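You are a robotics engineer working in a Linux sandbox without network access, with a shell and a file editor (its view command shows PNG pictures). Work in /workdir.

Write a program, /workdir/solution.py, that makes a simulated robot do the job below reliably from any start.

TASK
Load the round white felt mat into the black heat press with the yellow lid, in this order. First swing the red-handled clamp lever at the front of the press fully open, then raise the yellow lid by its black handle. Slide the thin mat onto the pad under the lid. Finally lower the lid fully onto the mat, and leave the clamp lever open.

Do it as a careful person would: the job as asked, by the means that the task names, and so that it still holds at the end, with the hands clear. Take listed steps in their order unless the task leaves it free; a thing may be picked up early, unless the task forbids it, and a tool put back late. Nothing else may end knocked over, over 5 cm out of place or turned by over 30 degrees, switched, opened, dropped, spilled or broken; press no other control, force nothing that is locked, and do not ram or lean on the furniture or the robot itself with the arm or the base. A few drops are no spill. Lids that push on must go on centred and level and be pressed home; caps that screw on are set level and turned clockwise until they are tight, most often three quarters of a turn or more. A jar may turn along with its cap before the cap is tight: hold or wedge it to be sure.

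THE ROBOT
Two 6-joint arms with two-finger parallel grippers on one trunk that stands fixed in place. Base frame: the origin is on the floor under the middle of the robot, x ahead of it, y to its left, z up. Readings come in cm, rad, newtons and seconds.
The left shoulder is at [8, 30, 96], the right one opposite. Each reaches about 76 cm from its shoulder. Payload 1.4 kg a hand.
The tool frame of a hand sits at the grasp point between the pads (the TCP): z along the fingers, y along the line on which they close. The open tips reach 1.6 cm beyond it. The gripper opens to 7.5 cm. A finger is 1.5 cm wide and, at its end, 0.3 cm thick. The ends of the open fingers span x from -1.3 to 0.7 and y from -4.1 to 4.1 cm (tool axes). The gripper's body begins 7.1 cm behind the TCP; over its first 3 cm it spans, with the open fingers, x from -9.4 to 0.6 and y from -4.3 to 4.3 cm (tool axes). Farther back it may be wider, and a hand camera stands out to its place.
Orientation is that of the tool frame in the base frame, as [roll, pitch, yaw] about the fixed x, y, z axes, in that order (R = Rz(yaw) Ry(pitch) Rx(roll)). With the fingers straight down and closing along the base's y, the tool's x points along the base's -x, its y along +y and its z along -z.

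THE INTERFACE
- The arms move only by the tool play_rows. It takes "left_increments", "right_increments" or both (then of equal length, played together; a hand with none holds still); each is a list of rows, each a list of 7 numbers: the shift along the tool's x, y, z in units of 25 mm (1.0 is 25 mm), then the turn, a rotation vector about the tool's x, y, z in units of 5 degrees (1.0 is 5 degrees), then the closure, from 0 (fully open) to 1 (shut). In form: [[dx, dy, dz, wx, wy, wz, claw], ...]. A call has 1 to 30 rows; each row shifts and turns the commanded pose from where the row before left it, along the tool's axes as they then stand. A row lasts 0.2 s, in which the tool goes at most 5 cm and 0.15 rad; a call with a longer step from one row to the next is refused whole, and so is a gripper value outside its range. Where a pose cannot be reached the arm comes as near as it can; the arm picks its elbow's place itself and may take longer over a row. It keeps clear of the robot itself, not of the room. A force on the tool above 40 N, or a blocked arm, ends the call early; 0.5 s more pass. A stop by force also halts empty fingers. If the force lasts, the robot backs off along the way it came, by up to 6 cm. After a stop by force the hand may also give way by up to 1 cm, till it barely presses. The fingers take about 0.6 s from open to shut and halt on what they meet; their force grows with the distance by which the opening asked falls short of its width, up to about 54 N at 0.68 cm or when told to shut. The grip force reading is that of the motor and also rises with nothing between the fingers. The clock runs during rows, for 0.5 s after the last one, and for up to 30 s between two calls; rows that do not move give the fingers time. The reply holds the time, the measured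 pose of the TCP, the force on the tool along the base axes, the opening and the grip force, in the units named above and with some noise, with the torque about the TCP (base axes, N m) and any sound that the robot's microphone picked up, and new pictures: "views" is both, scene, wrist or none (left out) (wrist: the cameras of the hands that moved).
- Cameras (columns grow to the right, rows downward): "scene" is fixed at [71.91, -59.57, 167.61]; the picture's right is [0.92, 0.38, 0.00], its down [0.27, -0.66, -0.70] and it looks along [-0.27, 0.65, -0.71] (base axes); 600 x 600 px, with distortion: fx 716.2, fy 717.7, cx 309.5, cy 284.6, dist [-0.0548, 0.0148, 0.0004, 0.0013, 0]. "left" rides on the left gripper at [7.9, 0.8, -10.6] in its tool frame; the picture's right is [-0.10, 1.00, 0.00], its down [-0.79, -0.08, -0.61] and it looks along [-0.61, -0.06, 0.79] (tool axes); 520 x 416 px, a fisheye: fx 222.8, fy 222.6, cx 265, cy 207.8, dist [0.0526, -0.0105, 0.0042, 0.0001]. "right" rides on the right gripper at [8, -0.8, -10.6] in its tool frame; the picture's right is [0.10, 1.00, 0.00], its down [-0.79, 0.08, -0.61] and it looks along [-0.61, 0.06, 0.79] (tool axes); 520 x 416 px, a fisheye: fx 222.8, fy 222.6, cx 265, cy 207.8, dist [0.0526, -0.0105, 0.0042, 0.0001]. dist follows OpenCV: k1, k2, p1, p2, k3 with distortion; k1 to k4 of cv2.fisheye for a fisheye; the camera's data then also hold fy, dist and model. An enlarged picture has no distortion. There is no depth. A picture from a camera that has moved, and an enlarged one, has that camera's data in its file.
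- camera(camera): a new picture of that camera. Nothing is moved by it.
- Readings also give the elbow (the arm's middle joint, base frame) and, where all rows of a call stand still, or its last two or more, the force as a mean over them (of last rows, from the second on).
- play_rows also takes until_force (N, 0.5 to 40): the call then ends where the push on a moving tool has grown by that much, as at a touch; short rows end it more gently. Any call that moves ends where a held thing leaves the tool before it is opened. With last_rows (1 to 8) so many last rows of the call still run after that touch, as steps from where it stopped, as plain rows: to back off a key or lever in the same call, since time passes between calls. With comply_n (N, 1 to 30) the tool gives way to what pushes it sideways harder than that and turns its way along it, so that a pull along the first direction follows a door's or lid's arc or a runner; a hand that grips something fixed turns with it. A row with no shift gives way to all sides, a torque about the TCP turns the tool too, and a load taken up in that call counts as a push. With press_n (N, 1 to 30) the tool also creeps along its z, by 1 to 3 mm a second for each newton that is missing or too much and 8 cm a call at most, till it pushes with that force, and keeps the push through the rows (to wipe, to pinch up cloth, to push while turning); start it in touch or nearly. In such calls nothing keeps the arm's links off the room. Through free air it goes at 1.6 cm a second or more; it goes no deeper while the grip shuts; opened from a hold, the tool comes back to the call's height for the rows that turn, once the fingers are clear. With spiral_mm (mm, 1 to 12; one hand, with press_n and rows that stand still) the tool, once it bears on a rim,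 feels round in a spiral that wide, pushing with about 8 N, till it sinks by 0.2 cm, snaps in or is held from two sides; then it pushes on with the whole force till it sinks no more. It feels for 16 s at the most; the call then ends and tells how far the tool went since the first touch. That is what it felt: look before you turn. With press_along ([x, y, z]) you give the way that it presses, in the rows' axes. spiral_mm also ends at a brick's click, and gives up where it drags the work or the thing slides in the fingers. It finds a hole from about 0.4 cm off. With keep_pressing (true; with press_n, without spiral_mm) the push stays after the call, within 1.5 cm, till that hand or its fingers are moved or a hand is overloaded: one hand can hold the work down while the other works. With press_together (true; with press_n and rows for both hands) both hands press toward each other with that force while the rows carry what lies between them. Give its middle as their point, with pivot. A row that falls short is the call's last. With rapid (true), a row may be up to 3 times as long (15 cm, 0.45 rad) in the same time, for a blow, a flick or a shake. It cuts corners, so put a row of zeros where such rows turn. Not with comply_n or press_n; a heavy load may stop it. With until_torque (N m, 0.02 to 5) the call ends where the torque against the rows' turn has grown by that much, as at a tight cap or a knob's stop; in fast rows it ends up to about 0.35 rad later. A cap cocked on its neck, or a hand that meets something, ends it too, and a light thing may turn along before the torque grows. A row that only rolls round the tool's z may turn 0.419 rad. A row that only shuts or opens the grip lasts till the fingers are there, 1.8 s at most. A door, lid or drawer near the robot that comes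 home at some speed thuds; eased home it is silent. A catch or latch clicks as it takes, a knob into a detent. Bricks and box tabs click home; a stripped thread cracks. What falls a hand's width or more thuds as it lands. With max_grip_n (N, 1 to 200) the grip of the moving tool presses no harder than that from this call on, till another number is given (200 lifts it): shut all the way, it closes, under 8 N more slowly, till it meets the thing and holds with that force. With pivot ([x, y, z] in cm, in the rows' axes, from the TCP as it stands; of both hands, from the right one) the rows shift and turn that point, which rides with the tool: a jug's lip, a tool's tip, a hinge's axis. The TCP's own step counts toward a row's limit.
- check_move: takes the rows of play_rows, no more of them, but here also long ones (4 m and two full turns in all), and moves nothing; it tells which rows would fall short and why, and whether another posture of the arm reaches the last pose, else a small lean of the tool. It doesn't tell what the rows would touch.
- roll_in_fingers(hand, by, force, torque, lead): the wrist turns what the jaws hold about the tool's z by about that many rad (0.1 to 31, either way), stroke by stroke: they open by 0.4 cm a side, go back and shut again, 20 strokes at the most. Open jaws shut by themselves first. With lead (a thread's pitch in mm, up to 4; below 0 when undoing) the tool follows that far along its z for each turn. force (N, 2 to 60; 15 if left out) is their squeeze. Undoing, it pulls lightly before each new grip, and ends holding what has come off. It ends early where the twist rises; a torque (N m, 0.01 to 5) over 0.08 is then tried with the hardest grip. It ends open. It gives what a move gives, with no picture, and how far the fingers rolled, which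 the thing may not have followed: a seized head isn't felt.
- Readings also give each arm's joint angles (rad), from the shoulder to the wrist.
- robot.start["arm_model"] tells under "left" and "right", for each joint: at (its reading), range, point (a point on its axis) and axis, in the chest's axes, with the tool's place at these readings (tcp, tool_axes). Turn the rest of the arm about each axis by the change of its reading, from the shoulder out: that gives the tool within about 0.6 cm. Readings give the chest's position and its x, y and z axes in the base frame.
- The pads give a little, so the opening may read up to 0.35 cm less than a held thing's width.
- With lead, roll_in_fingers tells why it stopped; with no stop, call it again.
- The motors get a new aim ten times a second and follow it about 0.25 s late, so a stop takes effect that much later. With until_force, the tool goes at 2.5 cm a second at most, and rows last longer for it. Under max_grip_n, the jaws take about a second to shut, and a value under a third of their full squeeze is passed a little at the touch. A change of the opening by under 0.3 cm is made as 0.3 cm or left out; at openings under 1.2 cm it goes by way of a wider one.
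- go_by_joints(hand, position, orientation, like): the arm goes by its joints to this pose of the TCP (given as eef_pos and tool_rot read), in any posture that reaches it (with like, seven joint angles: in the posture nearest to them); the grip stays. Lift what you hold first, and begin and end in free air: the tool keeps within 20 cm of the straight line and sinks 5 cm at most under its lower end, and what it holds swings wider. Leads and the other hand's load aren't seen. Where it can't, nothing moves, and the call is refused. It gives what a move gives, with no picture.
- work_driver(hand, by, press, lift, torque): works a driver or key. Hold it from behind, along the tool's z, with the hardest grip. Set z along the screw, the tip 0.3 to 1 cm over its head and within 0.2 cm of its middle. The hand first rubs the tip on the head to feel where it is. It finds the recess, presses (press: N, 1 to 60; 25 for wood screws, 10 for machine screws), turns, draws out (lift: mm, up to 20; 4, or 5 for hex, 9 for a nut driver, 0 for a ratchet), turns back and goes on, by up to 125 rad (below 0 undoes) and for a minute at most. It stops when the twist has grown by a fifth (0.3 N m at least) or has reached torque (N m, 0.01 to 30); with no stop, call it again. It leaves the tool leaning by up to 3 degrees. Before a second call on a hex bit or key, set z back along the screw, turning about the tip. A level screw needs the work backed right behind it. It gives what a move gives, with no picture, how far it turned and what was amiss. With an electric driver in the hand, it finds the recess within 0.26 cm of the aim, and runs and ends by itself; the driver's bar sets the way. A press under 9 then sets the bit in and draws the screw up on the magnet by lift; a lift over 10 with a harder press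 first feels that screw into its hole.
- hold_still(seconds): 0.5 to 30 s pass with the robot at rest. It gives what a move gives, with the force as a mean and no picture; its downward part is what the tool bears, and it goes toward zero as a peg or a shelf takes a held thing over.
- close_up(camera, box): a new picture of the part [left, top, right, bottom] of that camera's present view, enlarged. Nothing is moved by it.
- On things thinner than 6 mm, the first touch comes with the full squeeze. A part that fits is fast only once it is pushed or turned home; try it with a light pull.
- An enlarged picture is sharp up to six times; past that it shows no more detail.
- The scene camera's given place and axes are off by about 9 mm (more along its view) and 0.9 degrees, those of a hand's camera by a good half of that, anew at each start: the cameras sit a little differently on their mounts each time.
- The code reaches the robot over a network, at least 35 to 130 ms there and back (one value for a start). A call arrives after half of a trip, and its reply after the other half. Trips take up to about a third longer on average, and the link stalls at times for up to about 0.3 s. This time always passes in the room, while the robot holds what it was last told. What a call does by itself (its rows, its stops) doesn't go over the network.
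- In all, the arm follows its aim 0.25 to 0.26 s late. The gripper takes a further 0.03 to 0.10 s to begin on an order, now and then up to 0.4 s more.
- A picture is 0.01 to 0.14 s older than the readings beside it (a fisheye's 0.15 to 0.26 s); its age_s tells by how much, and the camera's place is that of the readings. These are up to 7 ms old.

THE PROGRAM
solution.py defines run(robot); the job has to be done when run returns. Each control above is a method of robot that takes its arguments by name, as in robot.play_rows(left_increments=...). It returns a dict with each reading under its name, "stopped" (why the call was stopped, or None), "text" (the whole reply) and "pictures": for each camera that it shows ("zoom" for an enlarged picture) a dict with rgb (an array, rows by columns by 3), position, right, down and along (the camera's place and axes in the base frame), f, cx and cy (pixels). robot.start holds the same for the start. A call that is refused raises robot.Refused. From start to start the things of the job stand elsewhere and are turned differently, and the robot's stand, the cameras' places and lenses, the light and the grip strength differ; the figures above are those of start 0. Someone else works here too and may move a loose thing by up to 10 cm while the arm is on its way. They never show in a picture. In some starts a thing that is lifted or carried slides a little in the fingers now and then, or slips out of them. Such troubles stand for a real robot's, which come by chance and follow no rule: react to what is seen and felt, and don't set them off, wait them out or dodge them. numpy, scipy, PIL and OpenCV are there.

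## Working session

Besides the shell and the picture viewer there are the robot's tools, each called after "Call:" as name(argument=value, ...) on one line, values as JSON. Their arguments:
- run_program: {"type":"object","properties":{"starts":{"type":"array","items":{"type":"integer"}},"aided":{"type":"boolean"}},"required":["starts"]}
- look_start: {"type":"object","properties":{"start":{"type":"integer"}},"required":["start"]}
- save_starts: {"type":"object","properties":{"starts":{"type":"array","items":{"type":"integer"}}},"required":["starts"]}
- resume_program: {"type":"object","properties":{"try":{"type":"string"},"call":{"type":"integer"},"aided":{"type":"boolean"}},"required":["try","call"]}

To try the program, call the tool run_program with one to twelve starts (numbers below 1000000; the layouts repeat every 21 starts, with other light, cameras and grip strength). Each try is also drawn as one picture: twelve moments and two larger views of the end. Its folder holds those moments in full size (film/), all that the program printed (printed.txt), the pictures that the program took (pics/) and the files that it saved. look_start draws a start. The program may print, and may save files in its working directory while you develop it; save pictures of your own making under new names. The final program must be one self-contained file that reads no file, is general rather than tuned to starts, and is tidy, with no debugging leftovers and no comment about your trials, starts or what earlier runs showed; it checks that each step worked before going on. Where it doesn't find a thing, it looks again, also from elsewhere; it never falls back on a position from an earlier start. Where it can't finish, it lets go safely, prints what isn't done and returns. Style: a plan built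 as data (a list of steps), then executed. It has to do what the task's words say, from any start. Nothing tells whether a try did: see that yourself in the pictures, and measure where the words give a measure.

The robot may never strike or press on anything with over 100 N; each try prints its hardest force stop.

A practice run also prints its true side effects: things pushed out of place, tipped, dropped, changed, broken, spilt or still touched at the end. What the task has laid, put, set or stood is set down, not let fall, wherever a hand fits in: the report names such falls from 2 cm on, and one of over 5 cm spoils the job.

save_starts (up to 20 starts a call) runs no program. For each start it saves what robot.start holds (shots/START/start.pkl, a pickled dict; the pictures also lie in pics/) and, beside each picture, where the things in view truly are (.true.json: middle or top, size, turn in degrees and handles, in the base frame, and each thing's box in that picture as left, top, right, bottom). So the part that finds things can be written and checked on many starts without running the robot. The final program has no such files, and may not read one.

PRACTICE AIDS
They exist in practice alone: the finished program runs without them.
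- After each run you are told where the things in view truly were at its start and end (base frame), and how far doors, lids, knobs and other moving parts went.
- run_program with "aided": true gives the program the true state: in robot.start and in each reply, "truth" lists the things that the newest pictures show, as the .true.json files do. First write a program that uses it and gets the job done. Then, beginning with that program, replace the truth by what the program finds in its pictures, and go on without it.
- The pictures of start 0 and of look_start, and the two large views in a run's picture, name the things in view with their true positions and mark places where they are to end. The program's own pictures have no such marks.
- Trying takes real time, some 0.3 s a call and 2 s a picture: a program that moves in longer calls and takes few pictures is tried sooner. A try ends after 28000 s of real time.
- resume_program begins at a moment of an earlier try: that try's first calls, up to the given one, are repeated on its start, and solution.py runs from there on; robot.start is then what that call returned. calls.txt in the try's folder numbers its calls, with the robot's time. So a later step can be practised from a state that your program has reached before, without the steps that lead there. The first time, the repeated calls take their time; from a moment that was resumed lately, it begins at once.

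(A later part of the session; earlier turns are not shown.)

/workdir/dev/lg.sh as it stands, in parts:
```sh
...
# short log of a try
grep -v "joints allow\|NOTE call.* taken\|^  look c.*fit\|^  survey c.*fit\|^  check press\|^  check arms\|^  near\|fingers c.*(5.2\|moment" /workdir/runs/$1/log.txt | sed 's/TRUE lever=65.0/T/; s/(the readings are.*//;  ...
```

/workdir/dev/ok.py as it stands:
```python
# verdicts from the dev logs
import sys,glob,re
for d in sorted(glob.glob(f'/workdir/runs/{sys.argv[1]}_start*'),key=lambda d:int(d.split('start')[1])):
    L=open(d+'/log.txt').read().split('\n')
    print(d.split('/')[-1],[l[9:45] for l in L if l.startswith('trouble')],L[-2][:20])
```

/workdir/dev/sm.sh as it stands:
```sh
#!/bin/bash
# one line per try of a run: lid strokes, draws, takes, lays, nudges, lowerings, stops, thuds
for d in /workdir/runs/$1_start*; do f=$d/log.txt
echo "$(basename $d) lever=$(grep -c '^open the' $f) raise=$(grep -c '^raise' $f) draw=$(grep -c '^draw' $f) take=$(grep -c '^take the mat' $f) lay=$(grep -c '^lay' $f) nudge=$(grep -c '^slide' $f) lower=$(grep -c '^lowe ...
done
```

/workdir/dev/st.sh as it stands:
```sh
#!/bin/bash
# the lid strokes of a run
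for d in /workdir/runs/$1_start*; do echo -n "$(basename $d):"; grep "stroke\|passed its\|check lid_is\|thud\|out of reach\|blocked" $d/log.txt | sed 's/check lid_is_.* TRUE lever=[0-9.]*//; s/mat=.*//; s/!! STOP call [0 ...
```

Call:
run_program(starts=[22,40,30,37,24,25,29,38,31,26], aided=true)

```text
start 22: the program ran to its end; ended at 341 s after 247 calls; force stops 1, the hardest at 40 N; side effects: none; picture: runs/044_start22/film.png
truly, at the start (base frame, cm): heat press clamp lever middle [60.5, -14.4, 95.8], turned to -0.0 degrees (shut 0.0, open 65.0); heat press lid middle [70.7, -4.3, 89.9], turned to -0.0 degrees (shut 0.0, open 65.0); felt slipmat middle [46.4, 4.7, 80.1], turned -46.0 degrees; board wiper middle [37.5, 23.3, 81.5], turned 135.0 degrees; heat press temperature knob middle [63.3, -18.0, 83.7], turned to -0.0 degrees (shut -135.0, open 135.0); desk fan speed dial middle [57.6, 25.1, 84.7], turned to 0.0 degrees (shut 0.0, open 120.0); sprung clamp tongue middle [61.9, -13.1, 90.0], slid to 0.22 (shut 0.0, open 0.5); heat press switch middle [66.7, -21.7, 83.1], turned to -18.0 degrees (shut -18.0, open 18.0); desk fan middle [62.6, 30.0, 99.9], turned -45.0 degrees; desk fan vanes middle [59.6, 27.1, 106.5], turned to 0.0 degrees (shut 0.0, open 180.0); fan cord middle [67.1, 45.6, 83.8]; fan plug middle [68.5, 50.1, 97.0], turned -45.0 degrees; heat press middle [72.8, -2.1, 88.0], turned -45.0 degrees
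truly, at the end (base frame, cm): heat press clamp lever middle [55.5, -19.4, 89.3], turned to 65.0 degrees (shut 0.0, open 65.0); heat press lid middle [70.7, -4.3, 90.0], turned to 0.2 degrees (shut 0.0, open 65.0); felt slipmat middle [70.4, -4.2, 87.4], turned -68.0 degrees; heat press pad top [70.7, -4.2, 87.2], turned -45.0 degrees; board wiper middle [37.5, 23.3, 81.5], turned 135.0 degrees; desk fan vanes middle [59.6, 27.1, 106.5], turned to 0.0 degrees (shut 0.0, open 180.0); desk fan speed dial middle [57.6, 25.1, 84.7], turned to 0.0 degrees (shut 0.0, open 120.0); desk fan middle [62.6, 30.0, 99.9], turned -45.0 degrees; sprung clamp tongue middle [61.8, -13.1, 90.3], slid to -0.0 (shut 0.0, open 0.5); heat press temperature knob middle [63.3, -18.0, 83.7], turned to 0.0 degrees (shut -135.0, open 135.0)
truly, parts that move: heat press clamp lever turns from 0 (shut) to 65 (open) degrees: -0 at the start, -0 to 65 on the way, 65 at the end; heat press lid turns from 0 (shut) to 65 (open) degrees: -0 at the start, -0 to 55.2 on the way, 0.2 at the end; heat press temperature knob turns from -135 (shut) to 135 (open) degrees: -0 at the start, -0 to -0 on the way, 0 at the end; desk fan speed dial turns from 0 (shut) to 120 (open) degrees: 0 at the start, 0 to 0 on the way, 0 at the end; sprung clamp tongue slides from 0 (shut) to 5 (open) mm: 2.2 at the start, -0 to 2.2 on the way, -0 at the end; heat press switch turns from -18 (shut) to 18 (open) degrees: -18 at the start, -18 to -18 on the way, -18 at the end; desk fan vanes turns from 0 (shut) to 180 (open) degrees: 0 at the start, 0 to 0 on the way, 0 at the end
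trouble: the left arm was stopped on its way
done: the mat lies on the pad, the lid is down and the clamp lever is open

start 40: the program ran to its end; ended at 336 s after 238 calls; force stops 1, the hardest at 40 N; side effects: none; picture: runs/044_start40/film.png
truly, at the start (base frame, cm): heat press clamp lever middle [60.5, -14.4, 95.8], turned to -0.0 degrees (shut 0.0, open 65.0); heat press lid middle [70.7, -4.3, 89.9], turned to -0.0 degrees (shut 0.0, open 65.0); felt slipmat middle [48.4, 9.5, 80.1], turned -145.0 degrees; board wiper middle [37.5, 23.3, 81.5], turned 135.0 degrees; heat press temperature knob middle [63.3, -18.0, 83.7], turned to -0.0 degrees (shut -135.0, open 135.0); desk fan speed dial middle [57.6, 25.1, 84.7], turned to 0.0 degrees (shut 0.0, open 120.0); sprung clamp tongue middle [61.9, -13.1, 90.0], slid to 0.22 (shut 0.0, open 0.5); desk fan middle [62.6, 30.0, 99.9], turned -45.0 degrees; desk fan vanes middle [59.6, 27.1, 106.5], turned to 0.0 degrees (shut 0.0, open 180.0); fan cord middle [67.1, 45.6, 83.8]; fan plug middle [68.5, 50.1, 97.0], turned -45.0 degrees; heat press middle [72.8, -2.1, 88.0], turned -45.0 degrees
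truly, at the end (base frame, cm): heat press clamp lever middle [55.5, -19.4, 89.3], turned to 65.0 degrees (shut 0.0, open 65.0); heat press lid middle [70.7, -4.3, 90.0], turned to 0.2 degrees (shut 0.0, open 65.0); felt slipmat middle [70.5, -4.3, 87.4], turned -174.0 degrees; heat press pad top [70.7, -4.2, 87.2], turned -45.0 degrees; board wiper middle [37.5, 23.3, 81.5], turned 135.0 degrees; desk fan vanes middle [59.6, 27.1, 106.5], turned to 0.0 degrees (shut 0.0, open 180.0); desk fan speed dial middle [57.6, 25.1, 84.7], turned to 0.0 degrees (shut 0.0, open 120.0); desk fan middle [62.6, 30.0, 99.9], turned -45.0 degrees; sprung clamp tongue middle [61.8, -13.1, 90.3], slid to -0.0 (shut 0.0, open 0.5); heat press temperature knob middle [63.3, -18.0, 83.7], turned to 0.0 degrees (shut -135.0, open 135.0)
truly, parts that move: heat press clamp lever turns from 0 (shut) to 65 (open) degrees: -0 at the start, -0 to 65 on the way, 65 at the end; heat press lid turns from 0 (shut) to 65 (open) degrees: -0 at the start, -0 to 56.5 on the way, 0.2 at the end; heat press temperature knob turns from -135 (shut) to 135 (open) degrees: -0 at the start, -0 to -0 on the way, 0 at the end; desk fan speed dial turns from 0 (shut) to 120 (open) degrees: 0 at the start, 0 to 0 on the way, 0 at the end; sprung clamp tongue slides from 0 (shut) to 5 (open) mm: 2.2 at the start, -0 to 2.2 on the way, -0 at the end; desk fan vanes turns from 0 (shut) to 180 (open) degrees: 0 at the start, 0 to 0 on the way, 0 at the end; heat press switch turns from -18 (shut) to 18 (open) degrees: -18 at the start, -18 to -18 on the way, -18 at the end
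trouble: the left arm was stopped on its way
done: the mat lies on the pad, the lid is down and the clamp lever is open

start 30: the program ran to its end; ended at 294 s after 213 calls; force stops 0; side effects: none; picture: runs/044_start30/film.png
truly, at the start (base frame, cm): heat press clamp lever middle [37.6, -53.0, 95.8], turned to -0.0 degrees (shut 0.0, open 65.0); heat press lid middle [51.9, -53.0, 89.9], turned to -0.0 degrees (shut 0.0, open 65.0); felt slipmat middle [49.1, -27.2, 80.1], turned 89.0 degrees; heat press switch middle [36.8, -62.5, 83.1], turned to -18.0 degrees (shut -18.0, open 18.0); heat press temperature knob middle [37.0, -57.5, 83.7], turned to -0.0 degrees (shut -135.0, open 135.0); sprung clamp tongue middle [39.5, -53.0, 90.0], slid to 0.22 (shut 0.0, open 0.5); side plate middle [54.0, 57.8, 92.0], turned 90.0 degrees; heat press middle [55.0, -53.0, 88.0], turned -90.0 degrees; board wiper middle [48.0, -10.0, 81.5], turned 90.0 degrees; top tea unit drawer middle [54.9, 67.5, 78.7], slid to 0.0 (shut 0.0, open 47.5); guitar tuner button middle [33.5, -100.2, 99.1], slid to -0.0 (shut 0.0, open 0.3); side plate middle [75.0, 57.8, 92.0], turned 90.0 degrees
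truly, at the end (base frame, cm): heat press clamp lever middle [30.5, -53.0, 89.3], turned to 65.0 degrees (shut 0.0, open 65.0); heat press lid middle [51.9, -53.0, 90.0], turned to 0.2 degrees (shut 0.0, open 65.0); felt slipmat middle [52.0, -52.9, 87.3], turned 66.0 degrees; sponge middle [32.0, 54.8, 92.6]; sprung clamp tongue middle [39.5, -53.0, 90.3], slid to -0.0 (shut 0.0, open 0.5); heat press temperature knob middle [37.0, -57.5, 83.7], turned to 0.0 degrees (shut -135.0, open 135.0); board wiper middle [48.0, -10.0, 81.5], turned 90.0 degrees; side plate middle [54.0, 57.8, 92.0], turned 90.0 degrees; desk fan vanes middle [66.3, -23.0, 106.5], turned to 0.0 degrees (shut 0.0, open 180.0); desk fan speed dial middle [63.5, -23.0, 84.7], turned to 0.0 degrees (shut 0.0, open 120.0); heat press middle [55.0, -53.0, 88.0], turned -90.0 degrees
truly, parts that move: heat press clamp lever turns from 0 (shut) to 65 (open) degrees: -0 at the start, -0 to 65 on the way, 65 at the end; heat press lid turns from 0 (shut) to 65 (open) degrees: -0 at the start, -0 to 55.7 on the way, 0.2 at the end; heat press switch turns from -18 (shut) to 18 (open) degrees: -18 at the start, -18 to -18 on the way, -18 at the end; heat press temperature knob turns from -135 (shut) to 135 (open) degrees: -0 at the start, -0 to -0 on the way, 0 at the end; sprung clamp tongue slides from 0 (shut) to 5 (open) mm: 2.2 at the start, -0 to 2.2 on the way, -0 at the end; top tea unit drawer slides from 0 (shut) to 475 (open) mm: 0 at the start, 0 to 0 on the way, 0 at the end; guitar tuner button slides from 0 (shut) to 3 (open) mm: -0 at the start, -0 to -0 on the way, -0 at the end; desk fan vanes turns from 0 (shut) to 180 (open) degrees: 0 at the start, 0 to 0 on the way, 0 at the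 end
trouble: the mat is no longer where it was
done: the mat lies on the pad, the lid is down and the clamp lever is open

start 37: the program ran to its end; ended at 266 s after 191 calls; force stops 0; side effects: none; picture: runs/044_start37/film.png
truly, at the start (base frame, cm): heat press clamp lever middle [37.6, -53.0, 95.8], turned to -0.0 degrees (shut 0.0, open 65.0); heat press lid middle [51.9, -53.0, 89.9], turned to -0.0 degrees (shut 0.0, open 65.0); felt slipmat middle [40.8, -28.5, 80.1], turned 91.0 degrees; heat press switch middle [36.8, -62.5, 83.1], turned to -18.0 degrees (shut -18.0, open 18.0); heat press temperature knob middle [37.0, -57.5, 83.7], turned to -0.0 degrees (shut -135.0, open 135.0); sprung clamp tongue middle [39.5, -53.0, 90.0], slid to 0.22 (shut 0.0, open 0.5); side plate middle [54.0, 57.8, 92.0], turned 90.0 degrees; heat press middle [55.0, -53.0, 88.0], turned -90.0 degrees; board wiper middle [48.0, -10.0, 81.5], turned 90.0 degrees; top tea unit drawer middle [54.9, 67.5, 78.7], slid to 0.0 (shut 0.0, open 47.5); guitar tuner button middle [33.5, -100.2, 99.1], slid to -0.0 (shut 0.0, open 0.3)
truly, at the end (base frame, cm): heat press clamp lever middle [30.5, -53.0, 89.3], turned to 65.0 degrees (shut 0.0, open 65.0); heat press lid middle [51.9, -53.0, 89.9], turned to 0.2 degrees (shut 0.0, open 65.0); felt slipmat middle [52.0, -53.0, 87.3], turned 55.0 degrees; sponge middle [32.0, 54.8, 92.6]; sprung clamp tongue middle [39.5, -53.0, 90.3], slid to -0.0 (shut 0.0, open 0.5); heat press temperature knob middle [37.0, -57.5, 83.7], turned to 0.0 degrees (shut -135.0, open 135.0); board wiper middle [48.0, -10.0, 81.5], turned 90.0 degrees; side plate middle [54.0, 57.8, 92.0], turned 90.0 degrees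; desk fan speed dial middle [63.5, -23.0, 84.7], turned to 0.0 degrees (shut 0.0, open 120.0); heat press middle [55.0, -53.0, 88.0], turned -90.0 degrees; desk fan vanes middle [66.3, -23.0, 106.5], turned to 0.0 degrees (shut 0.0, open 180.0)
truly, parts that move: heat press clamp lever turns from 0 (shut) to 65 (open) degrees: -0 at the start, -0 to 65 on the way, 65 at the end; heat press lid turns from 0 (shut) to 65 (open) degrees: -0 at the start, -0 to 54.9 on the way, 0.2 at the end; heat press switch turns from -18 (shut) to 18 (open) degrees: -18 at the start, -18 to -18 on the way, -18 at the end; heat press temperature knob turns from -135 (shut) to 135 (open) degrees: -0 at the start, -0 to -0 on the way, 0 at the end; sprung clamp tongue slides from 0 (shut) to 5 (open) mm: 2.2 at the start, -0 to 2.2 on the way, -0 at the end; top tea unit drawer slides from 0 (shut) to 475 (open) mm: 0 at the start, 0 to 0 on the way, 0 at the end; guitar tuner button slides from 0 (shut) to 3 (open) mm: -0 at the start, -0 to -0 on the way, -0 at the end; desk fan vanes turns from 0 (shut) to 180 (open) degrees: 0 at the start, 0 to 0 on the way, 0 at the end
trouble: the mat is no longer where it was
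done: the mat lies on the pad, the lid is down and the clamp lever is open

start 24: the program ran to its end; ended at 346 s after 220 calls; force stops 1, the hardest at 40 N; side effects: none; picture: runs/044_start24/film.png
truly, at the start (base frame, cm): heat press clamp lever middle [60.5, -14.4, 95.8], turned to -0.0 degrees (shut 0.0, open 65.0); heat press lid middle [70.7, -4.3, 89.9], turned to -0.0 degrees (shut 0.0, open 65.0); felt slipmat middle [46.0, 7.4, 80.1], turned 52.0 degrees; heat press pad top [70.7, -4.2, 87.2], turned -45.0 degrees; board wiper middle [37.5, 23.3, 81.5], turned 135.0 degrees; heat press temperature knob middle [63.3, -18.0, 83.7], turned to -0.0 degrees (shut -135.0, open 135.0); desk fan speed dial middle [57.6, 25.1, 84.7], turned to 0.0 degrees (shut 0.0, open 120.0); sprung clamp tongue middle [61.9, -13.1, 90.0], slid to 0.22 (shut 0.0, open 0.5); heat press switch middle [66.7, -21.7, 83.1], turned to -18.0 degrees (shut -18.0, open 18.0); desk fan middle [62.6, 30.0, 99.9], turned -45.0 degrees; desk fan vanes middle [59.6, 27.1, 106.5], turned to 0.0 degrees (shut 0.0, open 180.0); fan cord middle [67.1, 45.6, 83.8]; fan plug middle [68.5, 50.1, 97.0], turned -45.0 degrees; heat press middle [72.8, -2.1, 88.0], turned -45.0 degrees
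truly, at the end (base frame, cm): heat press clamp lever middle [55.5, -19.4, 89.3], turned to 65.0 degrees (shut 0.0, open 65.0); heat press lid middle [70.7, -4.3, 89.9], turned to 0.2 degrees (shut 0.0, open 65.0); felt slipmat middle [70.3, -3.6, 87.3], turned 24.0 degrees; heat press pad top [70.7, -4.2, 87.2], turned -45.0 degrees; board wiper middle [37.5, 23.3, 81.5], turned 135.0 degrees; desk fan vanes middle [59.6, 27.1, 106.5], turned to 0.0 degrees (shut 0.0, open 180.0); desk fan speed dial middle [57.6, 25.1, 84.7], turned to 0.0 degrees (shut 0.0, open 120.0); desk fan middle [62.6, 30.0, 99.9], turned -45.0 degrees; sprung clamp tongue middle [61.8, -13.1, 90.3], slid to -0.0 (shut 0.0, open 0.5); heat press temperature knob middle [63.3, -18.0, 83.7], turned to -0.0 degrees (shut -135.0, open 135.0)
truly, parts that move: heat press clamp lever turns from 0 (shut) to 65 (open) degrees: -0 at the start, -0 to 65 on the way, 65 at the end; heat press lid turns from 0 (shut) to 65 (open) degrees: -0 at the start, -0 to 54 on the way, 0.2 at the end; heat press temperature knob turns from -135 (shut) to 135 (open) degrees: -0 at the start, -0 to -0 on the way, -0 at the end; desk fan speed dial turns from 0 (shut) to 120 (open) degrees: 0 at the start, 0 to 0 on the way, 0 at the end; sprung clamp tongue slides from 0 (shut) to 5 (open) mm: 2.2 at the start, -0 to 2.2 on the way, -0 at the end; heat press switch turns from -18 (shut) to 18 (open) degrees: -18 at the start, -18 to -18 on the way, -18 at the end; desk fan vanes turns from 0 (shut) to 180 (open) degrees: 0 at the start, 0 to 0 on the way, 0 at the end
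trouble: the mat is no longer where it was
done: the mat lies on the pad, the lid is down and the clamp lever is open

start 25: the program ran to its end; ended at 129 s after 98 calls; force stops 1, the hardest at 45 N; side effects: none; picture: runs/044_start25/film.png
truly, at the start (base frame, cm): heat press clamp lever middle [57.0, -18.0, 95.8], turned to -0.0 degrees (shut 0.0, open 65.0); heat press lid middle [67.1, -7.8, 89.9], turned to -0.0 degrees (shut 0.0, open 65.0); felt slipmat middle [45.0, 3.7, 80.1], turned -37.0 degrees; board wiper middle [33.9, 19.8, 81.5], turned 135.0 degrees; heat press temperature knob middle [59.8, -21.5, 83.7], turned to -0.0 degrees (shut -135.0, open 135.0); sprung clamp tongue middle [58.3, -16.6, 90.0], slid to 0.22 (shut 0.0, open 0.5); heat press switch middle [63.2, -25.2, 83.1], turned to -18.0 degrees (shut -18.0, open 18.0); desk fan speed dial middle [54.1, 21.6, 84.7], turned to 0.0 degrees (shut 0.0, open 120.0); desk fan middle [59.0, 26.5, 99.9], turned -45.0 degrees; desk fan vanes middle [56.1, 23.6, 106.5], turned to -0.1 degrees (shut 0.0, open 180.0); fan cord middle [63.6, 42.1, 83.8]; fan plug middle [64.9, 46.5, 97.0], turned -45.0 degrees; heat press middle [69.3, -5.7, 88.0], turned -45.0 degrees
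truly, at the end (base frame, cm): heat press clamp lever middle [52.0, -23.0, 89.3], turned to 65.0 degrees (shut 0.0, open 65.0); heat press lid middle [67.1, -7.8, 89.9], turned to -0.0 degrees (shut 0.0, open 65.0); felt slipmat middle [45.0, 3.7, 80.1], turned -37.0 degrees; board wiper middle [33.9, 19.8, 81.5], turned 135.0 degrees; desk fan vanes middle [56.1, 23.6, 106.5], turned to -0.1 degrees (shut 0.0, open 180.0); desk fan speed dial middle [54.1, 21.6, 84.7], turned to 0.0 degrees (shut 0.0, open 120.0); desk fan middle [59.0, 26.5, 99.9], turned -45.0 degrees; sprung clamp tongue middle [58.3, -16.6, 90.2], slid to -0.0 (shut 0.0, open 0.5); heat press temperature knob middle [59.8, -21.5, 83.7], turned to 0.0 degrees (shut -135.0, open 135.0); heat press switch middle [63.2, -25.2, 83.1], turned to -18.0 degrees (shut -18.0, open 18.0); fan cord middle [63.6, 42.1, 83.8]
truly, parts that move: heat press clamp lever turns from 0 (shut) to 65 (open) degrees: -0 at the start, -0 to 65 on the way, 65 at the end; heat press lid turns from 0 (shut) to 65 (open) degrees: -0 at the start, -0 to -0 on the way, -0 at the end; heat press temperature knob turns from -135 (shut) to 135 (open) degrees: -0 at the start, -0 to -0 on the way, 0 at the end; sprung clamp tongue slides from 0 (shut) to 5 (open) mm: 2.2 at the start, -0 to 2.2 on the way, -0 at the end; heat press switch turns from -18 (shut) to 18 (open) degrees: -18 at the start, -18 to -18 on the way, -18 at the end; desk fan speed dial turns from 0 (shut) to 120 (open) degrees: 0 at the start, 0 to 0 on the way, 0 at the end; desk fan vanes turns from 0 (shut) to 180 (open) degrees: -0.1 at the start, -0.1 to -0.1 on the way, -0.1 at the end
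trouble: the left hand did not get to its place
trouble: the left arm met something
trouble: the left hand did not get to its place
trouble: the left hand did not get to its place
trouble: the left hand did not get to its place
trouble: the left hand did not get to its place
trouble: the left hand did not get to its place
trouble: the left hand did not get to its place
not done: raise the lid; draw the mat to the table's edge; take the mat; lay the mat on the pad; slide the mat to the middle of the pad; lower the lid; take the hands away

start 29: the program ran to its end; ended at 127 s after 103 calls; force stops 0; side effects: none; picture: runs/044_start29/film.png
truly, at the start (base frame, cm): heat press clamp lever middle [60.5, -14.4, 95.8], turned to -0.0 degrees (shut 0.0, open 65.0); heat press lid middle [70.7, -4.3, 89.9], turned to -0.0 degrees (shut 0.0, open 65.0); felt slipmat middle [46.7, 9.8, 80.1], turned 141.0 degrees; board wiper middle [37.5, 23.3, 81.5], turned 135.0 degrees; heat press temperature knob middle [63.3, -18.0, 83.7], turned to -0.0 degrees (shut -135.0, open 135.0); desk fan speed dial middle [57.6, 25.1, 84.7], turned to 0.0 degrees (shut 0.0, open 120.0); sprung clamp tongue middle [61.9, -13.1, 90.0], slid to 0.22 (shut 0.0, open 0.5); heat press switch middle [66.7, -21.7, 83.1], turned to -18.0 degrees (shut -18.0, open 18.0); desk fan middle [62.6, 30.0, 99.9], turned -45.0 degrees; desk fan vanes middle [59.6, 27.1, 106.5], turned to 0.0 degrees (shut 0.0, open 180.0); fan cord middle [67.1, 45.6, 83.8]; fan plug middle [68.5, 50.1, 97.0], turned -45.0 degrees; heat press middle [72.8, -2.1, 88.0], turned -45.0 degrees
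truly, at the end (base frame, cm): heat press clamp lever middle [55.5, -19.4, 89.3], turned to 65.0 degrees (shut 0.0, open 65.0); heat press lid middle [70.7, -4.3, 89.9], turned to -0.0 degrees (shut 0.0, open 65.0); felt slipmat middle [46.7, 9.8, 80.1], turned 141.0 degrees; board wiper middle [37.5, 23.3, 81.5], turned 135.0 degrees; desk fan vanes middle [59.6, 27.1, 106.5], turned to 0.0 degrees (shut 0.0, open 180.0); desk fan speed dial middle [57.6, 25.1, 84.7], turned to 0.0 degrees (shut 0.0, open 120.0); desk fan middle [62.6, 30.0, 99.9], turned -45.0 degrees; sprung clamp tongue middle [61.9, -13.1, 90.2], slid to -0.0 (shut 0.0, open 0.5); heat press temperature knob middle [63.3, -18.0, 83.7], turned to 0.0 degrees (shut -135.0, open 135.0)
truly, parts that move: heat press clamp lever turns from 0 (shut) to 65 (open) degrees: -0 at the start, -0 to 65 on the way, 65 at the end; heat press lid turns from 0 (shut) to 65 (open) degrees: -0 at the start, -0 to -0 on the way, -0 at the end; heat press temperature knob turns from -135 (shut) to 135 (open) degrees: -0 at the start, -0 to -0 on the way, 0 at the end; desk fan speed dial turns from 0 (shut) to 120 (open) degrees: 0 at the start, 0 to 0 on the way, 0 at the end; sprung clamp tongue slides from 0 (shut) to 5 (open) mm: 2.2 at the start, -0 to 2.2 on the way, -0 at the end; heat press switch turns from -18 (shut) to 18 (open) degrees: -18 at the start, -18 to -18 on the way, -18 at the end; desk fan vanes turns from 0 (shut) to 180 (open) degrees: 0 at the start, 0 to 0 on the way, 0 at the end
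trouble: the left hand did not get to its place
trouble: the left hand did not get to its place
trouble: the left hand did not get to its place
trouble: the left hand did not get to its place
trouble: the left hand did not get to its place
trouble: the left hand did not get to its place
trouble: the left hand did not get to its place
trouble: the left hand did not get to its place
not done: raise the lid; draw the mat to the table's edge; take the mat; lay the mat on the pad; slide the mat to the middle of the pad; lower the lid; take the hands away

start 38: the program ran to its end; ended at 310 s after 230 calls; force stops 0; side effects: none; picture: runs/044_start38/film.png
truly, at the start (base frame, cm): heat press clamp lever middle [57.0, -10.9, 95.8], turned to -0.0 degrees (shut 0.0, open 65.0); heat press lid middle [67.1, -0.8, 89.9], turned to -0.0 degrees (shut 0.0, open 65.0); felt slipmat middle [41.3, 8.3, 80.1], turned 62.0 degrees; board wiper middle [33.9, 26.9, 81.5], turned 135.0 degrees; desk fan speed dial middle [54.1, 28.6, 84.7], turned to 0.0 degrees (shut 0.0, open 120.0); heat press temperature knob middle [59.8, -14.5, 83.7], turned to -0.0 degrees (shut -135.0, open 135.0); sprung clamp tongue middle [58.3, -9.6, 90.0], slid to 0.22 (shut 0.0, open 0.5); desk fan middle [59.0, 33.6, 99.9], turned -45.0 degrees; desk fan vanes middle [56.1, 30.6, 106.5], turned to 0.0 degrees (shut 0.0, open 180.0); fan cord middle [63.6, 49.1, 83.8]; fan plug middle [64.9, 53.6, 97.0], turned -45.0 degrees; heat press middle [69.3, 1.4, 88.0], turned -45.0 degrees
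truly, at the end (base frame, cm): heat press clamp lever middle [52.0, -15.9, 89.3], turned to 65.0 degrees (shut 0.0, open 65.0); heat press lid middle [67.1, -0.8, 90.0], turned to 0.2 degrees (shut 0.0, open 65.0); felt slipmat middle [66.5, -0.6, 87.4], turned 34.0 degrees; heat press pad top [67.2, -0.7, 87.2], turned -45.0 degrees; board wiper middle [33.9, 26.9, 81.5], turned 135.0 degrees; desk fan vanes middle [56.1, 30.6, 106.5], turned to 0.0 degrees (shut 0.0, open 180.0); desk fan speed dial middle [54.1, 28.6, 84.7], turned to 0.0 degrees (shut 0.0, open 120.0); desk fan middle [59.0, 33.6, 99.9], turned -45.0 degrees; sprung clamp tongue middle [58.3, -9.6, 90.3], slid to -0.0 (shut 0.0, open 0.5); heat press switch middle [63.2, -18.2, 83.1], turned to -18.0 degrees (shut -18.0, open 18.0); fan plug middle [64.9, 53.6, 97.0], turned -45.0 degrees
truly, parts that move: heat press clamp lever turns from 0 (shut) to 65 (open) degrees: -0 at the start, -0 to 65 on the way, 65 at the end; heat press lid turns from 0 (shut) to 65 (open) degrees: -0 at the start, -0 to 55.3 on the way, 0.2 at the end; desk fan speed dial turns from 0 (shut) to 120 (open) degrees: 0 at the start, 0 to 0 on the way, 0 at the end; heat press temperature knob turns from -135 (shut) to 135 (open) degrees: -0 at the start, -0 to -0 on the way, 0 at the end; sprung clamp tongue slides from 0 (shut) to 5 (open) mm: 2.2 at the start, -0 to 2.2 on the way, -0 at the end; desk fan vanes turns from 0 (shut) to 180 (open) degrees: 0 at the start, 0 to 0 on the way, 0 at the end; heat press switch turns from -18 (shut) to 18 (open) degrees: -18 at the start, -18 to -18 on the way, -18 at the end
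done: the mat lies on the pad, the lid is down and the clamp lever is open

start 31: the program ran to its end; ended at 357 s after 256 calls; force stops 2, the hardest at 40 N; side effects: none; picture: runs/044_start31/film.png
truly, at the start (base frame, cm): heat press clamp lever middle [37.6, -53.0, 95.8], turned to -0.0 degrees (shut 0.0, open 65.0); heat press lid middle [51.9, -53.0, 89.9], turned to -0.0 degrees (shut 0.0, open 65.0); felt slipmat middle [41.3, -29.0, 80.1], turned -175.0 degrees; heat press switch middle [36.8, -62.5, 83.1], turned to -18.0 degrees (shut -18.0, open 18.0); heat press temperature knob middle [37.0, -57.5, 83.7], turned to -0.0 degrees (shut -135.0, open 135.0); sprung clamp tongue middle [39.5, -53.0, 90.0], slid to 0.22 (shut 0.0, open 0.5); side plate middle [54.0, 57.8, 92.0], turned 90.0 degrees; heat press middle [55.0, -53.0, 88.0], turned -90.0 degrees; board wiper middle [48.0, -10.0, 81.5], turned 90.0 degrees; top tea unit drawer middle [54.9, 67.5, 78.7], slid to 0.0 (shut 0.0, open 47.5); guitar tuner button middle [33.5, -100.2, 99.1], slid to -0.0 (shut 0.0, open 0.3); side plate middle [75.0, 57.8, 92.0], turned 90.0 degrees
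truly, at the end (base frame, cm): heat press clamp lever middle [30.5, -53.0, 89.3], turned to 65.0 degrees (shut 0.0, open 65.0); heat press lid middle [51.9, -53.0, 89.9], turned to 0.2 degrees (shut 0.0, open 65.0); felt slipmat middle [52.9, -52.6, 87.3], turned 170.0 degrees; sponge middle [32.0, 54.8, 92.6]; sprung clamp tongue middle [39.5, -53.0, 90.3], slid to -0.0 (shut 0.0, open 0.5); heat press temperature knob middle [37.1, -57.5, 83.7], turned to 0.0 degrees (shut -135.0, open 135.0); board wiper middle [48.0, -10.0, 81.5], turned 90.0 degrees; heat press switch middle [36.8, -62.5, 83.1], turned to -18.0 degrees (shut -18.0, open 18.0); side plate middle [54.0, 57.8, 92.0], turned 90.0 degrees; heat press middle [55.0, -53.0, 88.0], turned -90.0 degrees; desk fan speed dial middle [63.5, -23.0, 84.7], turned to 0.0 degrees (shut 0.0, open 120.0); desk fan vanes middle [66.3, -23.0, 106.5], turned to 0.0 degrees (shut 0.0, open 180.0)
truly, parts that move: heat press clamp lever turns from 0 (shut) to 65 (open) degrees: -0 at the start, -0 to 65 on the way, 65 at the end; heat press lid turns from 0 (shut) to 65 (open) degrees: -0 at the start, -0 to 55.2 on the way, 0.2 at the end; heat press switch turns from -18 (shut) to 18 (open) degrees: -18 at the start, -18 to -18 on the way, -18 at the end; heat press temperature knob turns from -135 (shut) to 135 (open) degrees: -0 at the start, -0 to -0 on the way, 0 at the end; sprung clamp tongue slides from 0 (shut) to 5 (open) mm: 2.2 at the start, -0 to 2.2 on the way, -0 at the end; top tea unit drawer slides from 0 (shut) to 475 (open) mm: 0 at the start, 0 to 0 on the way, 0 at the end; guitar tuner button slides from 0 (shut) to 3 (open) mm: -0 at the start, -0 to -0 on the way, -0 at the end; desk fan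 speed dial turns from 0 (shut) to 120 (open) degrees: 0 at the start, 0 to 0 on the way, 0 at the end
trouble: the right arm met something
trouble: the right arm met something
trouble: the fingertips do not slide
trouble: the fingertips do not slide
trouble: the fingertips do not slide
trouble: no hand can get at the mat's rim
done: the mat lies on the pad, the lid is down and the clamp lever is open

start 26: the program ran to its end; ended at 345 s after 220 calls; force stops 1, the hardest at 40 N; side effects: none; picture: runs/044_start26/film.png
truly, at the start (base frame, cm): heat press clamp lever middle [57.0, -18.0, 95.8], turned to -0.0 degrees (shut 0.0, open 65.0); heat press lid middle [67.1, -7.8, 89.9], turned to -0.0 degrees (shut 0.0, open 65.0); felt slipmat middle [48.8, 5.9, 80.1], turned 44.0 degrees; board wiper middle [33.9, 19.8, 81.5], turned 135.0 degrees; heat press temperature knob middle [59.8, -21.5, 83.7], turned to -0.0 degrees (shut -135.0, open 135.0); sprung clamp tongue middle [58.3, -16.6, 90.0], slid to 0.22 (shut 0.0, open 0.5); heat press switch middle [63.2, -25.2, 83.1], turned to -18.0 degrees (shut -18.0, open 18.0); desk fan speed dial middle [54.1, 21.5, 84.7], turned to 0.0 degrees (shut 0.0, open 120.0); desk fan middle [59.0, 26.5, 99.9], turned -45.0 degrees; desk fan vanes middle [56.1, 23.6, 106.5], turned to 0.0 degrees (shut 0.0, open 180.0); fan cord middle [63.6, 42.1, 83.8]; fan plug middle [64.9, 46.5, 97.0], turned -45.0 degrees; heat press middle [69.3, -5.7, 88.0], turned -45.0 degrees
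truly, at the end (base frame, cm): heat press clamp lever middle [52.0, -23.0, 89.3], turned to 65.0 degrees (shut 0.0, open 65.0); heat press lid middle [67.1, -7.8, 89.9], turned to 0.2 degrees (shut 0.0, open 65.0); felt slipmat middle [67.2, -7.4, 87.3], turned 20.0 degrees; heat press pad top [67.2, -7.8, 87.2], turned -45.0 degrees; board wiper middle [33.9, 19.8, 81.5], turned 135.0 degrees; desk fan vanes middle [56.1, 23.6, 106.5], turned to 0.0 degrees (shut 0.0, open 180.0); desk fan speed dial middle [54.1, 21.5, 84.7], turned to 0.0 degrees (shut 0.0, open 120.0); desk fan middle [59.0, 26.5, 99.9], turned -45.0 degrees; sprung clamp tongue middle [58.3, -16.6, 90.3], slid to -0.0 (shut 0.0, open 0.5); heat press temperature knob middle [59.8, -21.5, 83.7], turned to 0.0 degrees (shut -135.0, open 135.0); fan cord middle [63.6, 42.1, 83.8]
truly, parts that move: heat press clamp lever turns from 0 (shut) to 65 (open) degrees: -0 at the start, -0 to 65 on the way, 65 at the end; heat press lid turns from 0 (shut) to 65 (open) degrees: -0 at the start, -0 to 58.6 on the way, 0.2 at the end; heat press temperature knob turns from -135 (shut) to 135 (open) degrees: -0 at the start, -0 to -0 on the way, 0 at the end; sprung clamp tongue slides from 0 (shut) to 5 (open) mm: 2.2 at the start, -0 to 2.2 on the way, -0 at the end; heat press switch turns from -18 (shut) to 18 (open) degrees: -18 at the start, -18 to -18 on the way, -18 at the end; desk fan speed dial turns from 0 (shut) to 120 (open) degrees: 0 at the start, 0 to 0 on the way, 0 at the end; desk fan vanes turns from 0 (shut) to 180 (open) degrees: 0 at the start, 0 to 0 on the way, 0 at the end
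done: the mat lies on the pad, the lid is down and the clamp lever is open
```

```bash
cd /workdir && dev/sm.sh 044; dev/st.sh 044; python3 dev/ok.py 044
```

```text
044_start22 lever=1 raise=3 draw=1 take=1 lay=1 nudge=5 lower=2 force=1 slip=0 reach=0 thud=0 nofit=0 up= lever=65.0 lid=55.1  end= lever=65.0 lid=0.2 mat=[-0.2  0.2  7.4]
044_start24 lever=1 raise=3 draw=2 take=1 lay=1 nudge=2 lower=1 force=1 slip=0 reach=0 thud=0 nofit=0 up= lever=65.0 lid=53.9  end= lever=65.0 lid=0.2 mat=[0.2 0.7 7.3]
044_start25 lever=1 raise=8 draw=0 take=0 lay=0 nudge=0 lower=0 force=1 slip=0 reach=0 thud=0 nofit=8 up= end=
044_start26 lever=1 raise=4 draw=1 take=1 lay=1 nudge=3 lower=1 force=1 slip=1 reach=0 thud=0 nofit=0 up= lever=65.0 lid=58.6  end= lever=65.0 lid=0.2 mat=[0.3 0.3 7.3]
044_start29 lever=1 raise=8 draw=0 take=0 lay=0 nudge=0 lower=0 force=0 slip=0 reach=0 thud=0 nofit=8 up= end=
044_start30 lever=1 raise=2 draw=2 take=1 lay=1 nudge=4 lower=2 force=0 slip=0 reach=0 thud=0 nofit=0 up= lever=65.0 lid=55.7  end= lever=65.0 lid=0.2 mat=[0.  0.1 7.3]
044_start31 lever=1 raise=2 draw=1 take=1 lay=1 nudge=8 lower=2 force=2 slip=0 reach=0 thud=0 nofit=0 up= lever=65.0 lid=55.1  end= lever=65.0 lid=0.2 mat=[0.9 0.4 7.3]
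044_start37 lever=1 raise=2 draw=3 take=1 lay=1 nudge=2 lower=2 force=0 slip=0 reach=0 thud=0 nofit=1 up= lever=65.0 lid=54.8  end= lever=65.0 lid=0.2 mat=[0.  0.  7.3]
044_start38 lever=1 raise=2 draw=1 take=1 lay=1 nudge=5 lower=1 force=0 slip=0 reach=0 thud=0 nofit=4 up= lever=65.0 lid=55.2  end= lever=65.0 lid=0.2 mat=[-0.4  0.6  7.4]
044_start40 lever=1 raise=3 draw=1 take=1 lay=1 nudge=4 lower=2 force=1 slip=1 reach=0 thud=0 nofit=1 up= lever=65.0 lid=56.5  end= lever=65.0 lid=0.2 mat=[-0.2  0.1  7.4]
044_start22: -0.0 | l (-75,-10) [ 0.37 53.2 ] BLOCK28 41.6 | l (-68,-10) [41.89 58. ] BLOCK17 52.5 | l (-60,-15) [52.55 58. ] BLOCK11 55.1 54.4 | l (-75,-10) [53.41 0. ] STOP26 54.3 | l (-75,-10) [54. 0.] BLOCK10 0.2 
044_start24: -0.0 | l (-68,-10) [ 0. 58.] BLOCK15 2.3 | r (-68,-10) [ 2.23 34.76] STOP20 28.8 | l (-60,-15) [29.14 58. ] BLOCK24 53.9 53.3 | l (-75,-10) [53.34 0. ] BLOCK11 0.2 
044_start25: -0.0 | l (-68,0) [ 0. 55.58] -0.0 | l (-68,0) [ 0. 55.58] STOP1 -0.0 | l (-68,0) [ 0. 55.58] -0.0 | l (-68,0) [ 0. 55.58] -0.0 | l (-68,0) [ 0. 55.58] -0.0 | l (-68,0) [ 0. 55.58] -0.0 | l (-68,0) [ 0. 55.58] -0.0 | l (-68,0) [ 0. 55.58] -0.0 
044_start26: -0.0 | l (-60,0) [ 0. 55.58] BLOCK14 0.1 | r (-60,0) [ 0. 33.83] STOP20 29.3 | l (-60,-10) [27.89 58. ] BLOCK25 53.7 | l (-60,-10) [52.31 58. ] BLOCK12 58.6 58.0 | l (-68,-10) [57.58 0. ] 0.2 
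044_start29: -0.0 | l (-68,0) [ 0. 55.58] -0.0 | l (-68,0) [ 0. 55.58] -0.0 | l (-68,0) [ 0. 55.58] -0.0 | l (-68,0) [ 0. 55.58] -0.0 | l (-68,0) [ 0. 55.58] -0.0 | l (-68,0) [ 0. 55.58] -0.0 | l (-68,0) [ 0. 55.58] -0.0 | l (-68,0) [ 0. 55.58] -0.0 
044_start30: -0.0 | r (-60,0) [ 0. 53.17] 49.4 | r (-60,-10) [48.61 58. ] 55.7 54.9 | r (-60,0) [54.73 2.38] 3.5 | r (-60,0) [2.95 0. ] 0.2 
044_start31: -0.0 | r (-60,4) [ 0. 50.75] 47.3 | r (-60,-10) [46.62 58. ] 55.1 STOP1 STOP3 BLOCK3 BLOCK3 BLOCK3 53.8 | r (-60,0) [53.26 2.31] 1.6 | r (-60,0) [1.18 0. ] 0.2 
044_start37: -0.0 | r (-60,0) [ 0. 53.17] 48.7 | r (-60,-10) [48.38 58. ] 54.8 54.3 | r (-60,0) [54.74 1.52] 1.1 | r (-60,0) [0.6 0. ] 0.2 
044_start38: -0.0 | l (-60,0) [ 0.27 58. ] BLOCK30 50.0 | l (-60,0) [49.83 58. ] BLOCK13 55.2 54.2 | l (-60,0) [54.82 0. ] BLOCK9 0.2 
044_start40: -0.0 | l (-68,-10) [ 0. 58.] 48.2 | l (-60,-15) [48.18 58. ] BLOCK13 53.1 | l (-60,-10) [52.21 58. ] BLOCK11 56.5 55.3 | l (-68,-10) [55.09 0. ] STOP25 55.2 | l (-68,-10) [55.22 0. ] BLOCK10 0.2 
044_start22 ['the left arm was stopped on its way'] done: the mat lies o
044_start24 ['the mat is no longer where it was'] done: the mat lies o
044_start25 ['the left hand did not get to its pla', 'the left arm met something', 'the left hand did not get to its pla', 'the left hand did not get to its pla', 'the left hand did not get to its pla', 'the left hand did not get to its pla', 'the left hand did not get to its pla', 'the left hand did not get to its pla'] not done: raise the 
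044_start26 [] done: the mat lies o
044_start29 ['the left hand did not get to its pla', 'the left hand did not get to its pla', 'the left hand did not get to its pla', 'the left hand did not get to its pla', 'the left hand did not get to its pla', 'the left hand did not get to its pla', 'the left hand did not get to its pla', 'the left hand did not get to its pla'] not done: raise the 
044_start30 ['the mat is no longer where it was'] done: the mat lies o
044_start31 ['the right arm met something', 'the right arm met something', 'the fingertips do not slide', 'the fingertips do not slide', 'the fingertips do not slide', "no hand can get at the mat's rim"] done: the mat lies o
044_start37 ['the mat is no longer where it was'] done: the mat lies o
044_start38 [] done: the mat lies o
044_start40 ['the left arm was stopped on its way'] done: the mat lies o
```

```bash
cd /workdir && c() { sed 's/TRUE lever=65.0//; s/ tilt=0//; s/; the commanded pose.*//; s/(the readings are.*//' | cut -c1-150; }; head -32 runs/044_start25/log.txt | c; echo; head -24 runs/044_start29/log.txt | c; echo; grep -B9 -A9 "stopped on its way" runs/044_start22/log.txt | c;  grep -B6 -A6 "stopped on its way" runs/044_start40/log.txt | c
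```

```text
  check press_is_located False lid=0.0 lever=0.0 TRUE lever=-0.0 lid=-0.0 mat=[-7.5 23.8  0.1]
find the press and the table's edge
  survey c5 fit 0.72 0.84 0.50 lid -0.3 lever 0.0
  look c6 r [-44.7  13.6  20. ](-43,61) fit 0.93 0.91 0.91 lid 0.1 lever 0.0 org [67.1 -7.4 81.2] tw [-1.4  4.3 -1.4]
  look c7 l [-2.8 55.8 20.7](-47,61) fit 0.86 0.83 0.72 lid -0.2 lever 0.0 org [68.2 -6.8 80.4] tw [ 0.7  4.7 -2.8]
  -> c7 t=11.3 Fmax=4 lid=0.0 held=None
  check press_is_located True lid=0.0 lever=0.0 TRUE lever=-0.0 lid=-0.0 mat=[-7.5 23.8  0.1]
  survey c8 fit 0.70 0.82 0.41 lid -0.4 lever -0.3
  check lever_is_open False lid=0.0 lever=0.0 TRUE lever=-0.0 lid=-0.0 mat=[-7.5 23.8  0.1]
open the clamp lever
  look c10 r [-19.5  -0.2  24.6](2,50) fit 0.90 0.95 0.91 lid 0.2 lever -0.0 org [66.8 -7.4 81. ] tw [-3.1  3.7  0.7]
  fingers c18 (0, 15) gap 1.97 at [-15.28   0.12  18.89]
  fingers c21 (5.2,) gap 5.19 at [-24.89  -0.02   9.86]
  -> c22 t=40.5 Fmax=10 lid=0.0 held=None
  survey c23 fit 0.71 0.82 0.56 lid -0.4 lever 66.7
  check lever_is_open True lid=0.0 lever=65.0  lid=-0.0 mat=[-7.5 23.8  0.1]
  survey c24 fit 0.72 0.83 0.59 lid -0.4 lever 66.6
  check lid_is_up False lid=0.0 lever=65.0  lid=-0.0 mat=[-7.5 23.8  0.1]
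raise the lid
  stroke left (-68,0) [ 0.   55.58]
  look c28 l [-8.4 11.4 14.4](-66,-1) None org [68.2 -6.8 80.4] tw [ 0.7  4.7 -2.8]
trouble: the left hand did not get to its place
  check raise_lid False lid=0.0 lever=65.0  lid=-0.0 mat=[-7.5 23.8  0.1]
  survey c34 fit 0.65 0.79 0.59 lid -0.5 lever 66.5
  check lid_is_up False lid=0.0 lever=65.0  lid=-0.0 mat=[-7.5 23.8  0.1]
raise the lid
  stroke left (-68,0) [ 0.   55.58]
  look c36 l [-9.8 11.4 14.4](-67,-1) None org [68.2 -6.8 80.4] tw [ 0.7  4.7 -2.8]
   !! STOP call 38 stopped in row 1 (left hand): the force on the tool passed its limit at 45 N 
trouble: the left arm met something
  check raise_lid False lid=0.0 lever=65.0  lid=-0.0 mat=[-7.5 23.8  0.1]
  survey c42 fit 0.67 0.80 0.62 lid -0.4 lever 66.3

  check press_is_located False lid=0.0 lever=0.0 TRUE lever=-0.0 lid=-0.0 mat=[-7.  26.9  0.1]
find the press and the table's edge
  survey c5 fit 0.70 0.73 0.36 lid -0.1 lever 0.0
  look c6 r [-49.5  14.1  21.9](-47,57) fit 0.88 0.83 0.00 lid -0.2 lever 0.0 org [71.1 -4.6 79.3] tw [0.9 0.3 1.6]
  look c7 l [-6.8 55.6 23. ](-43,59) fit 0.87 0.84 0.62 lid -0.1 lever -0.0 org [70.8 -4.2 78.2] tw [-1.1  3.8 -0. ]
  -> c7 t=11.1 Fmax=4 lid=0.0 held=None
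  check press_is_located True lid=0.0 lever=0.0 TRUE lever=-0.0 lid=-0.0 mat=[-7.  26.9  0.1]
  survey c8 fit 0.69 0.72 0.36 lid -0.2 lever 0.3
  look c9 r [-49.5  14.1  21.9](-47,57) fit 0.88 0.82 0.00 lid -0.2 lever 0.0 org [71.1 -4.6 79.3] tw [0.9 0.3 1.6]
  survey c11 fit 0.71 0.74 0.36 lid -0.1 lever 0.3
  look c12 r [-28.2   3.9  30. ](-11,45) fit 0.82 0.76 0.59 lid 0.3 lever -4.0 org [71.1 -4.6 79.3] tw [0.9 0.3 1.6]
  check lever_is_open False lid=0.0 lever=0.0 TRUE lever=-0.0 lid=-0.0 mat=[-7.  26.9  0.1]
open the clamp lever
  look c14 r [-19.8  -0.6  23.9](0,50) fit 0.83 0.82 0.59 lid 0.3 lever 0.0 org [70.9 -4.1 79.8] tw [0.2 0.9 1.8]
  fingers c21 (0, 15) gap 1.99 at [-15.51   0.07  19.54]
  fingers c24 (5.2,) gap 5.19 at [-24.85   0.11   9.97]
  -> c25 t=42.8 Fmax=12 lid=0.0 held=None
  survey c26 fit 0.73 0.73 0.59 lid -0.1 lever 64.7
  check lever_is_open True lid=0.0 lever=64.7  lid=-0.0 mat=[-7.  26.9  0.1]
  survey c27 fit 0.73 0.73 0.56 lid -0.1 lever 64.5
  check lid_is_up False lid=0.0 lever=64.7  lid=-0.0 mat=[-7.  26.9  0.1]
raise the lid
  stroke left (-68,0) [ 0.   55.58]
  look c31 l [-9.2 10.6 14.7](-68,-1) None org [70.8 -4.2 78.2] tw [-1.1  3.8 -0. ]

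  -> c212 t=278.9 Fmax=13 lid=55.0 held=None
  look c213 r [-8.9 11.4 14.8](-69,36) fit 0.71 0.78 0.30 lid 54.7 lever 63.9 org [70.9 -4.8 80. ] tw [-0.2 -0.   2. ]
  mat [ 0.11 -0.02  7.5 ]  lid=54.4 mat=[-0.2  0.2  7.3]
  survey c214 fit 0.58 0.49 0.53 lid 54.3 lever 63.5
  look c215 r [-8.9 11.4 14.8](-69,36) fit 0.78 0.95 0.52 lid 53.4 lever 66.0 org [70.9 -4.8 80. ] tw [-0.2 -0.   2. ]
  check lid_is_down False lid=53.4 lever=63.7  lid=54.4 mat=[-0.2  0.2  7.3]
lower the lid
  stroke left (-75,-10) [53.41  0.  ]
   !! STOP call 218 stopped in row 26 (left hand): the force on the tool passed its limit at 40 N 
trouble: the left arm was stopped on its way
  check lower_lid False lid=53.4 lever=63.7  lid=54.3 mat=[-0.2  0.2  7.3]
  look c222 l [-2.3 16.6 31.6](-82,15) fit 0.80 0.75 0.00 lid 53.8 lever 63.7 org [70.4 -4.2 81. ] tw [-0.8  0.2  2.2]
  mat [-0.25  0.06  7.5 ]  lid=54.3 mat=[-0.2  0.2  7.3]
  survey c223 fit 0.56 0.45 0.53 lid 54.3 lever 63.7
  look c224 l [-2.3 16.6 31.6](-82,15) fit 0.81 0.76 0.00 lid 54.0 lever 63.7 org [70.4 -4.2 81. ] tw [-0.8  0.2  2.2]
  check lid_is_down False lid=54.0 lever=63.7  lid=54.3 mat=[-0.2  0.2  7.3]
lower the lid
  stroke left (-75,-10) [54.  0.]
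  look c226 l [ 1.7 11.5 31.3](-73,7) fit 0.68 0.62 0.00 lid 54.1 lever 63.7 org [70.1 -4.4 81. ] tw [-1.5  0.7  2.4]
  mat [-0.03 -0.08  7.5 ]  lid=55.3 mat=[-0.2  0.1  7.3]
  survey c205 fit 0.65 0.75 0.00 lid 55.1 lever 65.0
  check lid_is_down False lid=55.1 lever=65.0  lid=55.3 mat=[-0.2  0.1  7.3]
lower the lid
  stroke left (-68,-10) [55.09  0.  ]
   !! STOP call 208 stopped in row 25 (left hand): the force on the tool passed its limit at 40 N 
trouble: the left arm was stopped on its way
  check lower_lid False lid=55.1 lever=65.0  lid=55.2 mat=[-0.2  0.1  7.3]
  look c212 l [-1.5 14.4 34.2](-72,16) fit 0.80 0.78 0.00 lid 55.1 lever 65.0 org [70.3 -3.9 81.3] tw [-3.   0.9 -2.3]
  survey c213 fit 0.57 0.63 0.12 lid 55.1 lever 65.0
  look c215 l [-17.9  32.4  24.3](-39,54) fit 0.82 0.72 0.75 lid 54.6 lever 64.9 org [70.7 -4.4 80.8] tw [-3.7 -0.2 -0.8]
  mat [-0.22  0.16  7.5 ]  lid=55.2 mat=[-0.2  0.1  7.3]
  survey c216 fit 0.76 0.77 0.81 lid 55.2 lever 66.4
```

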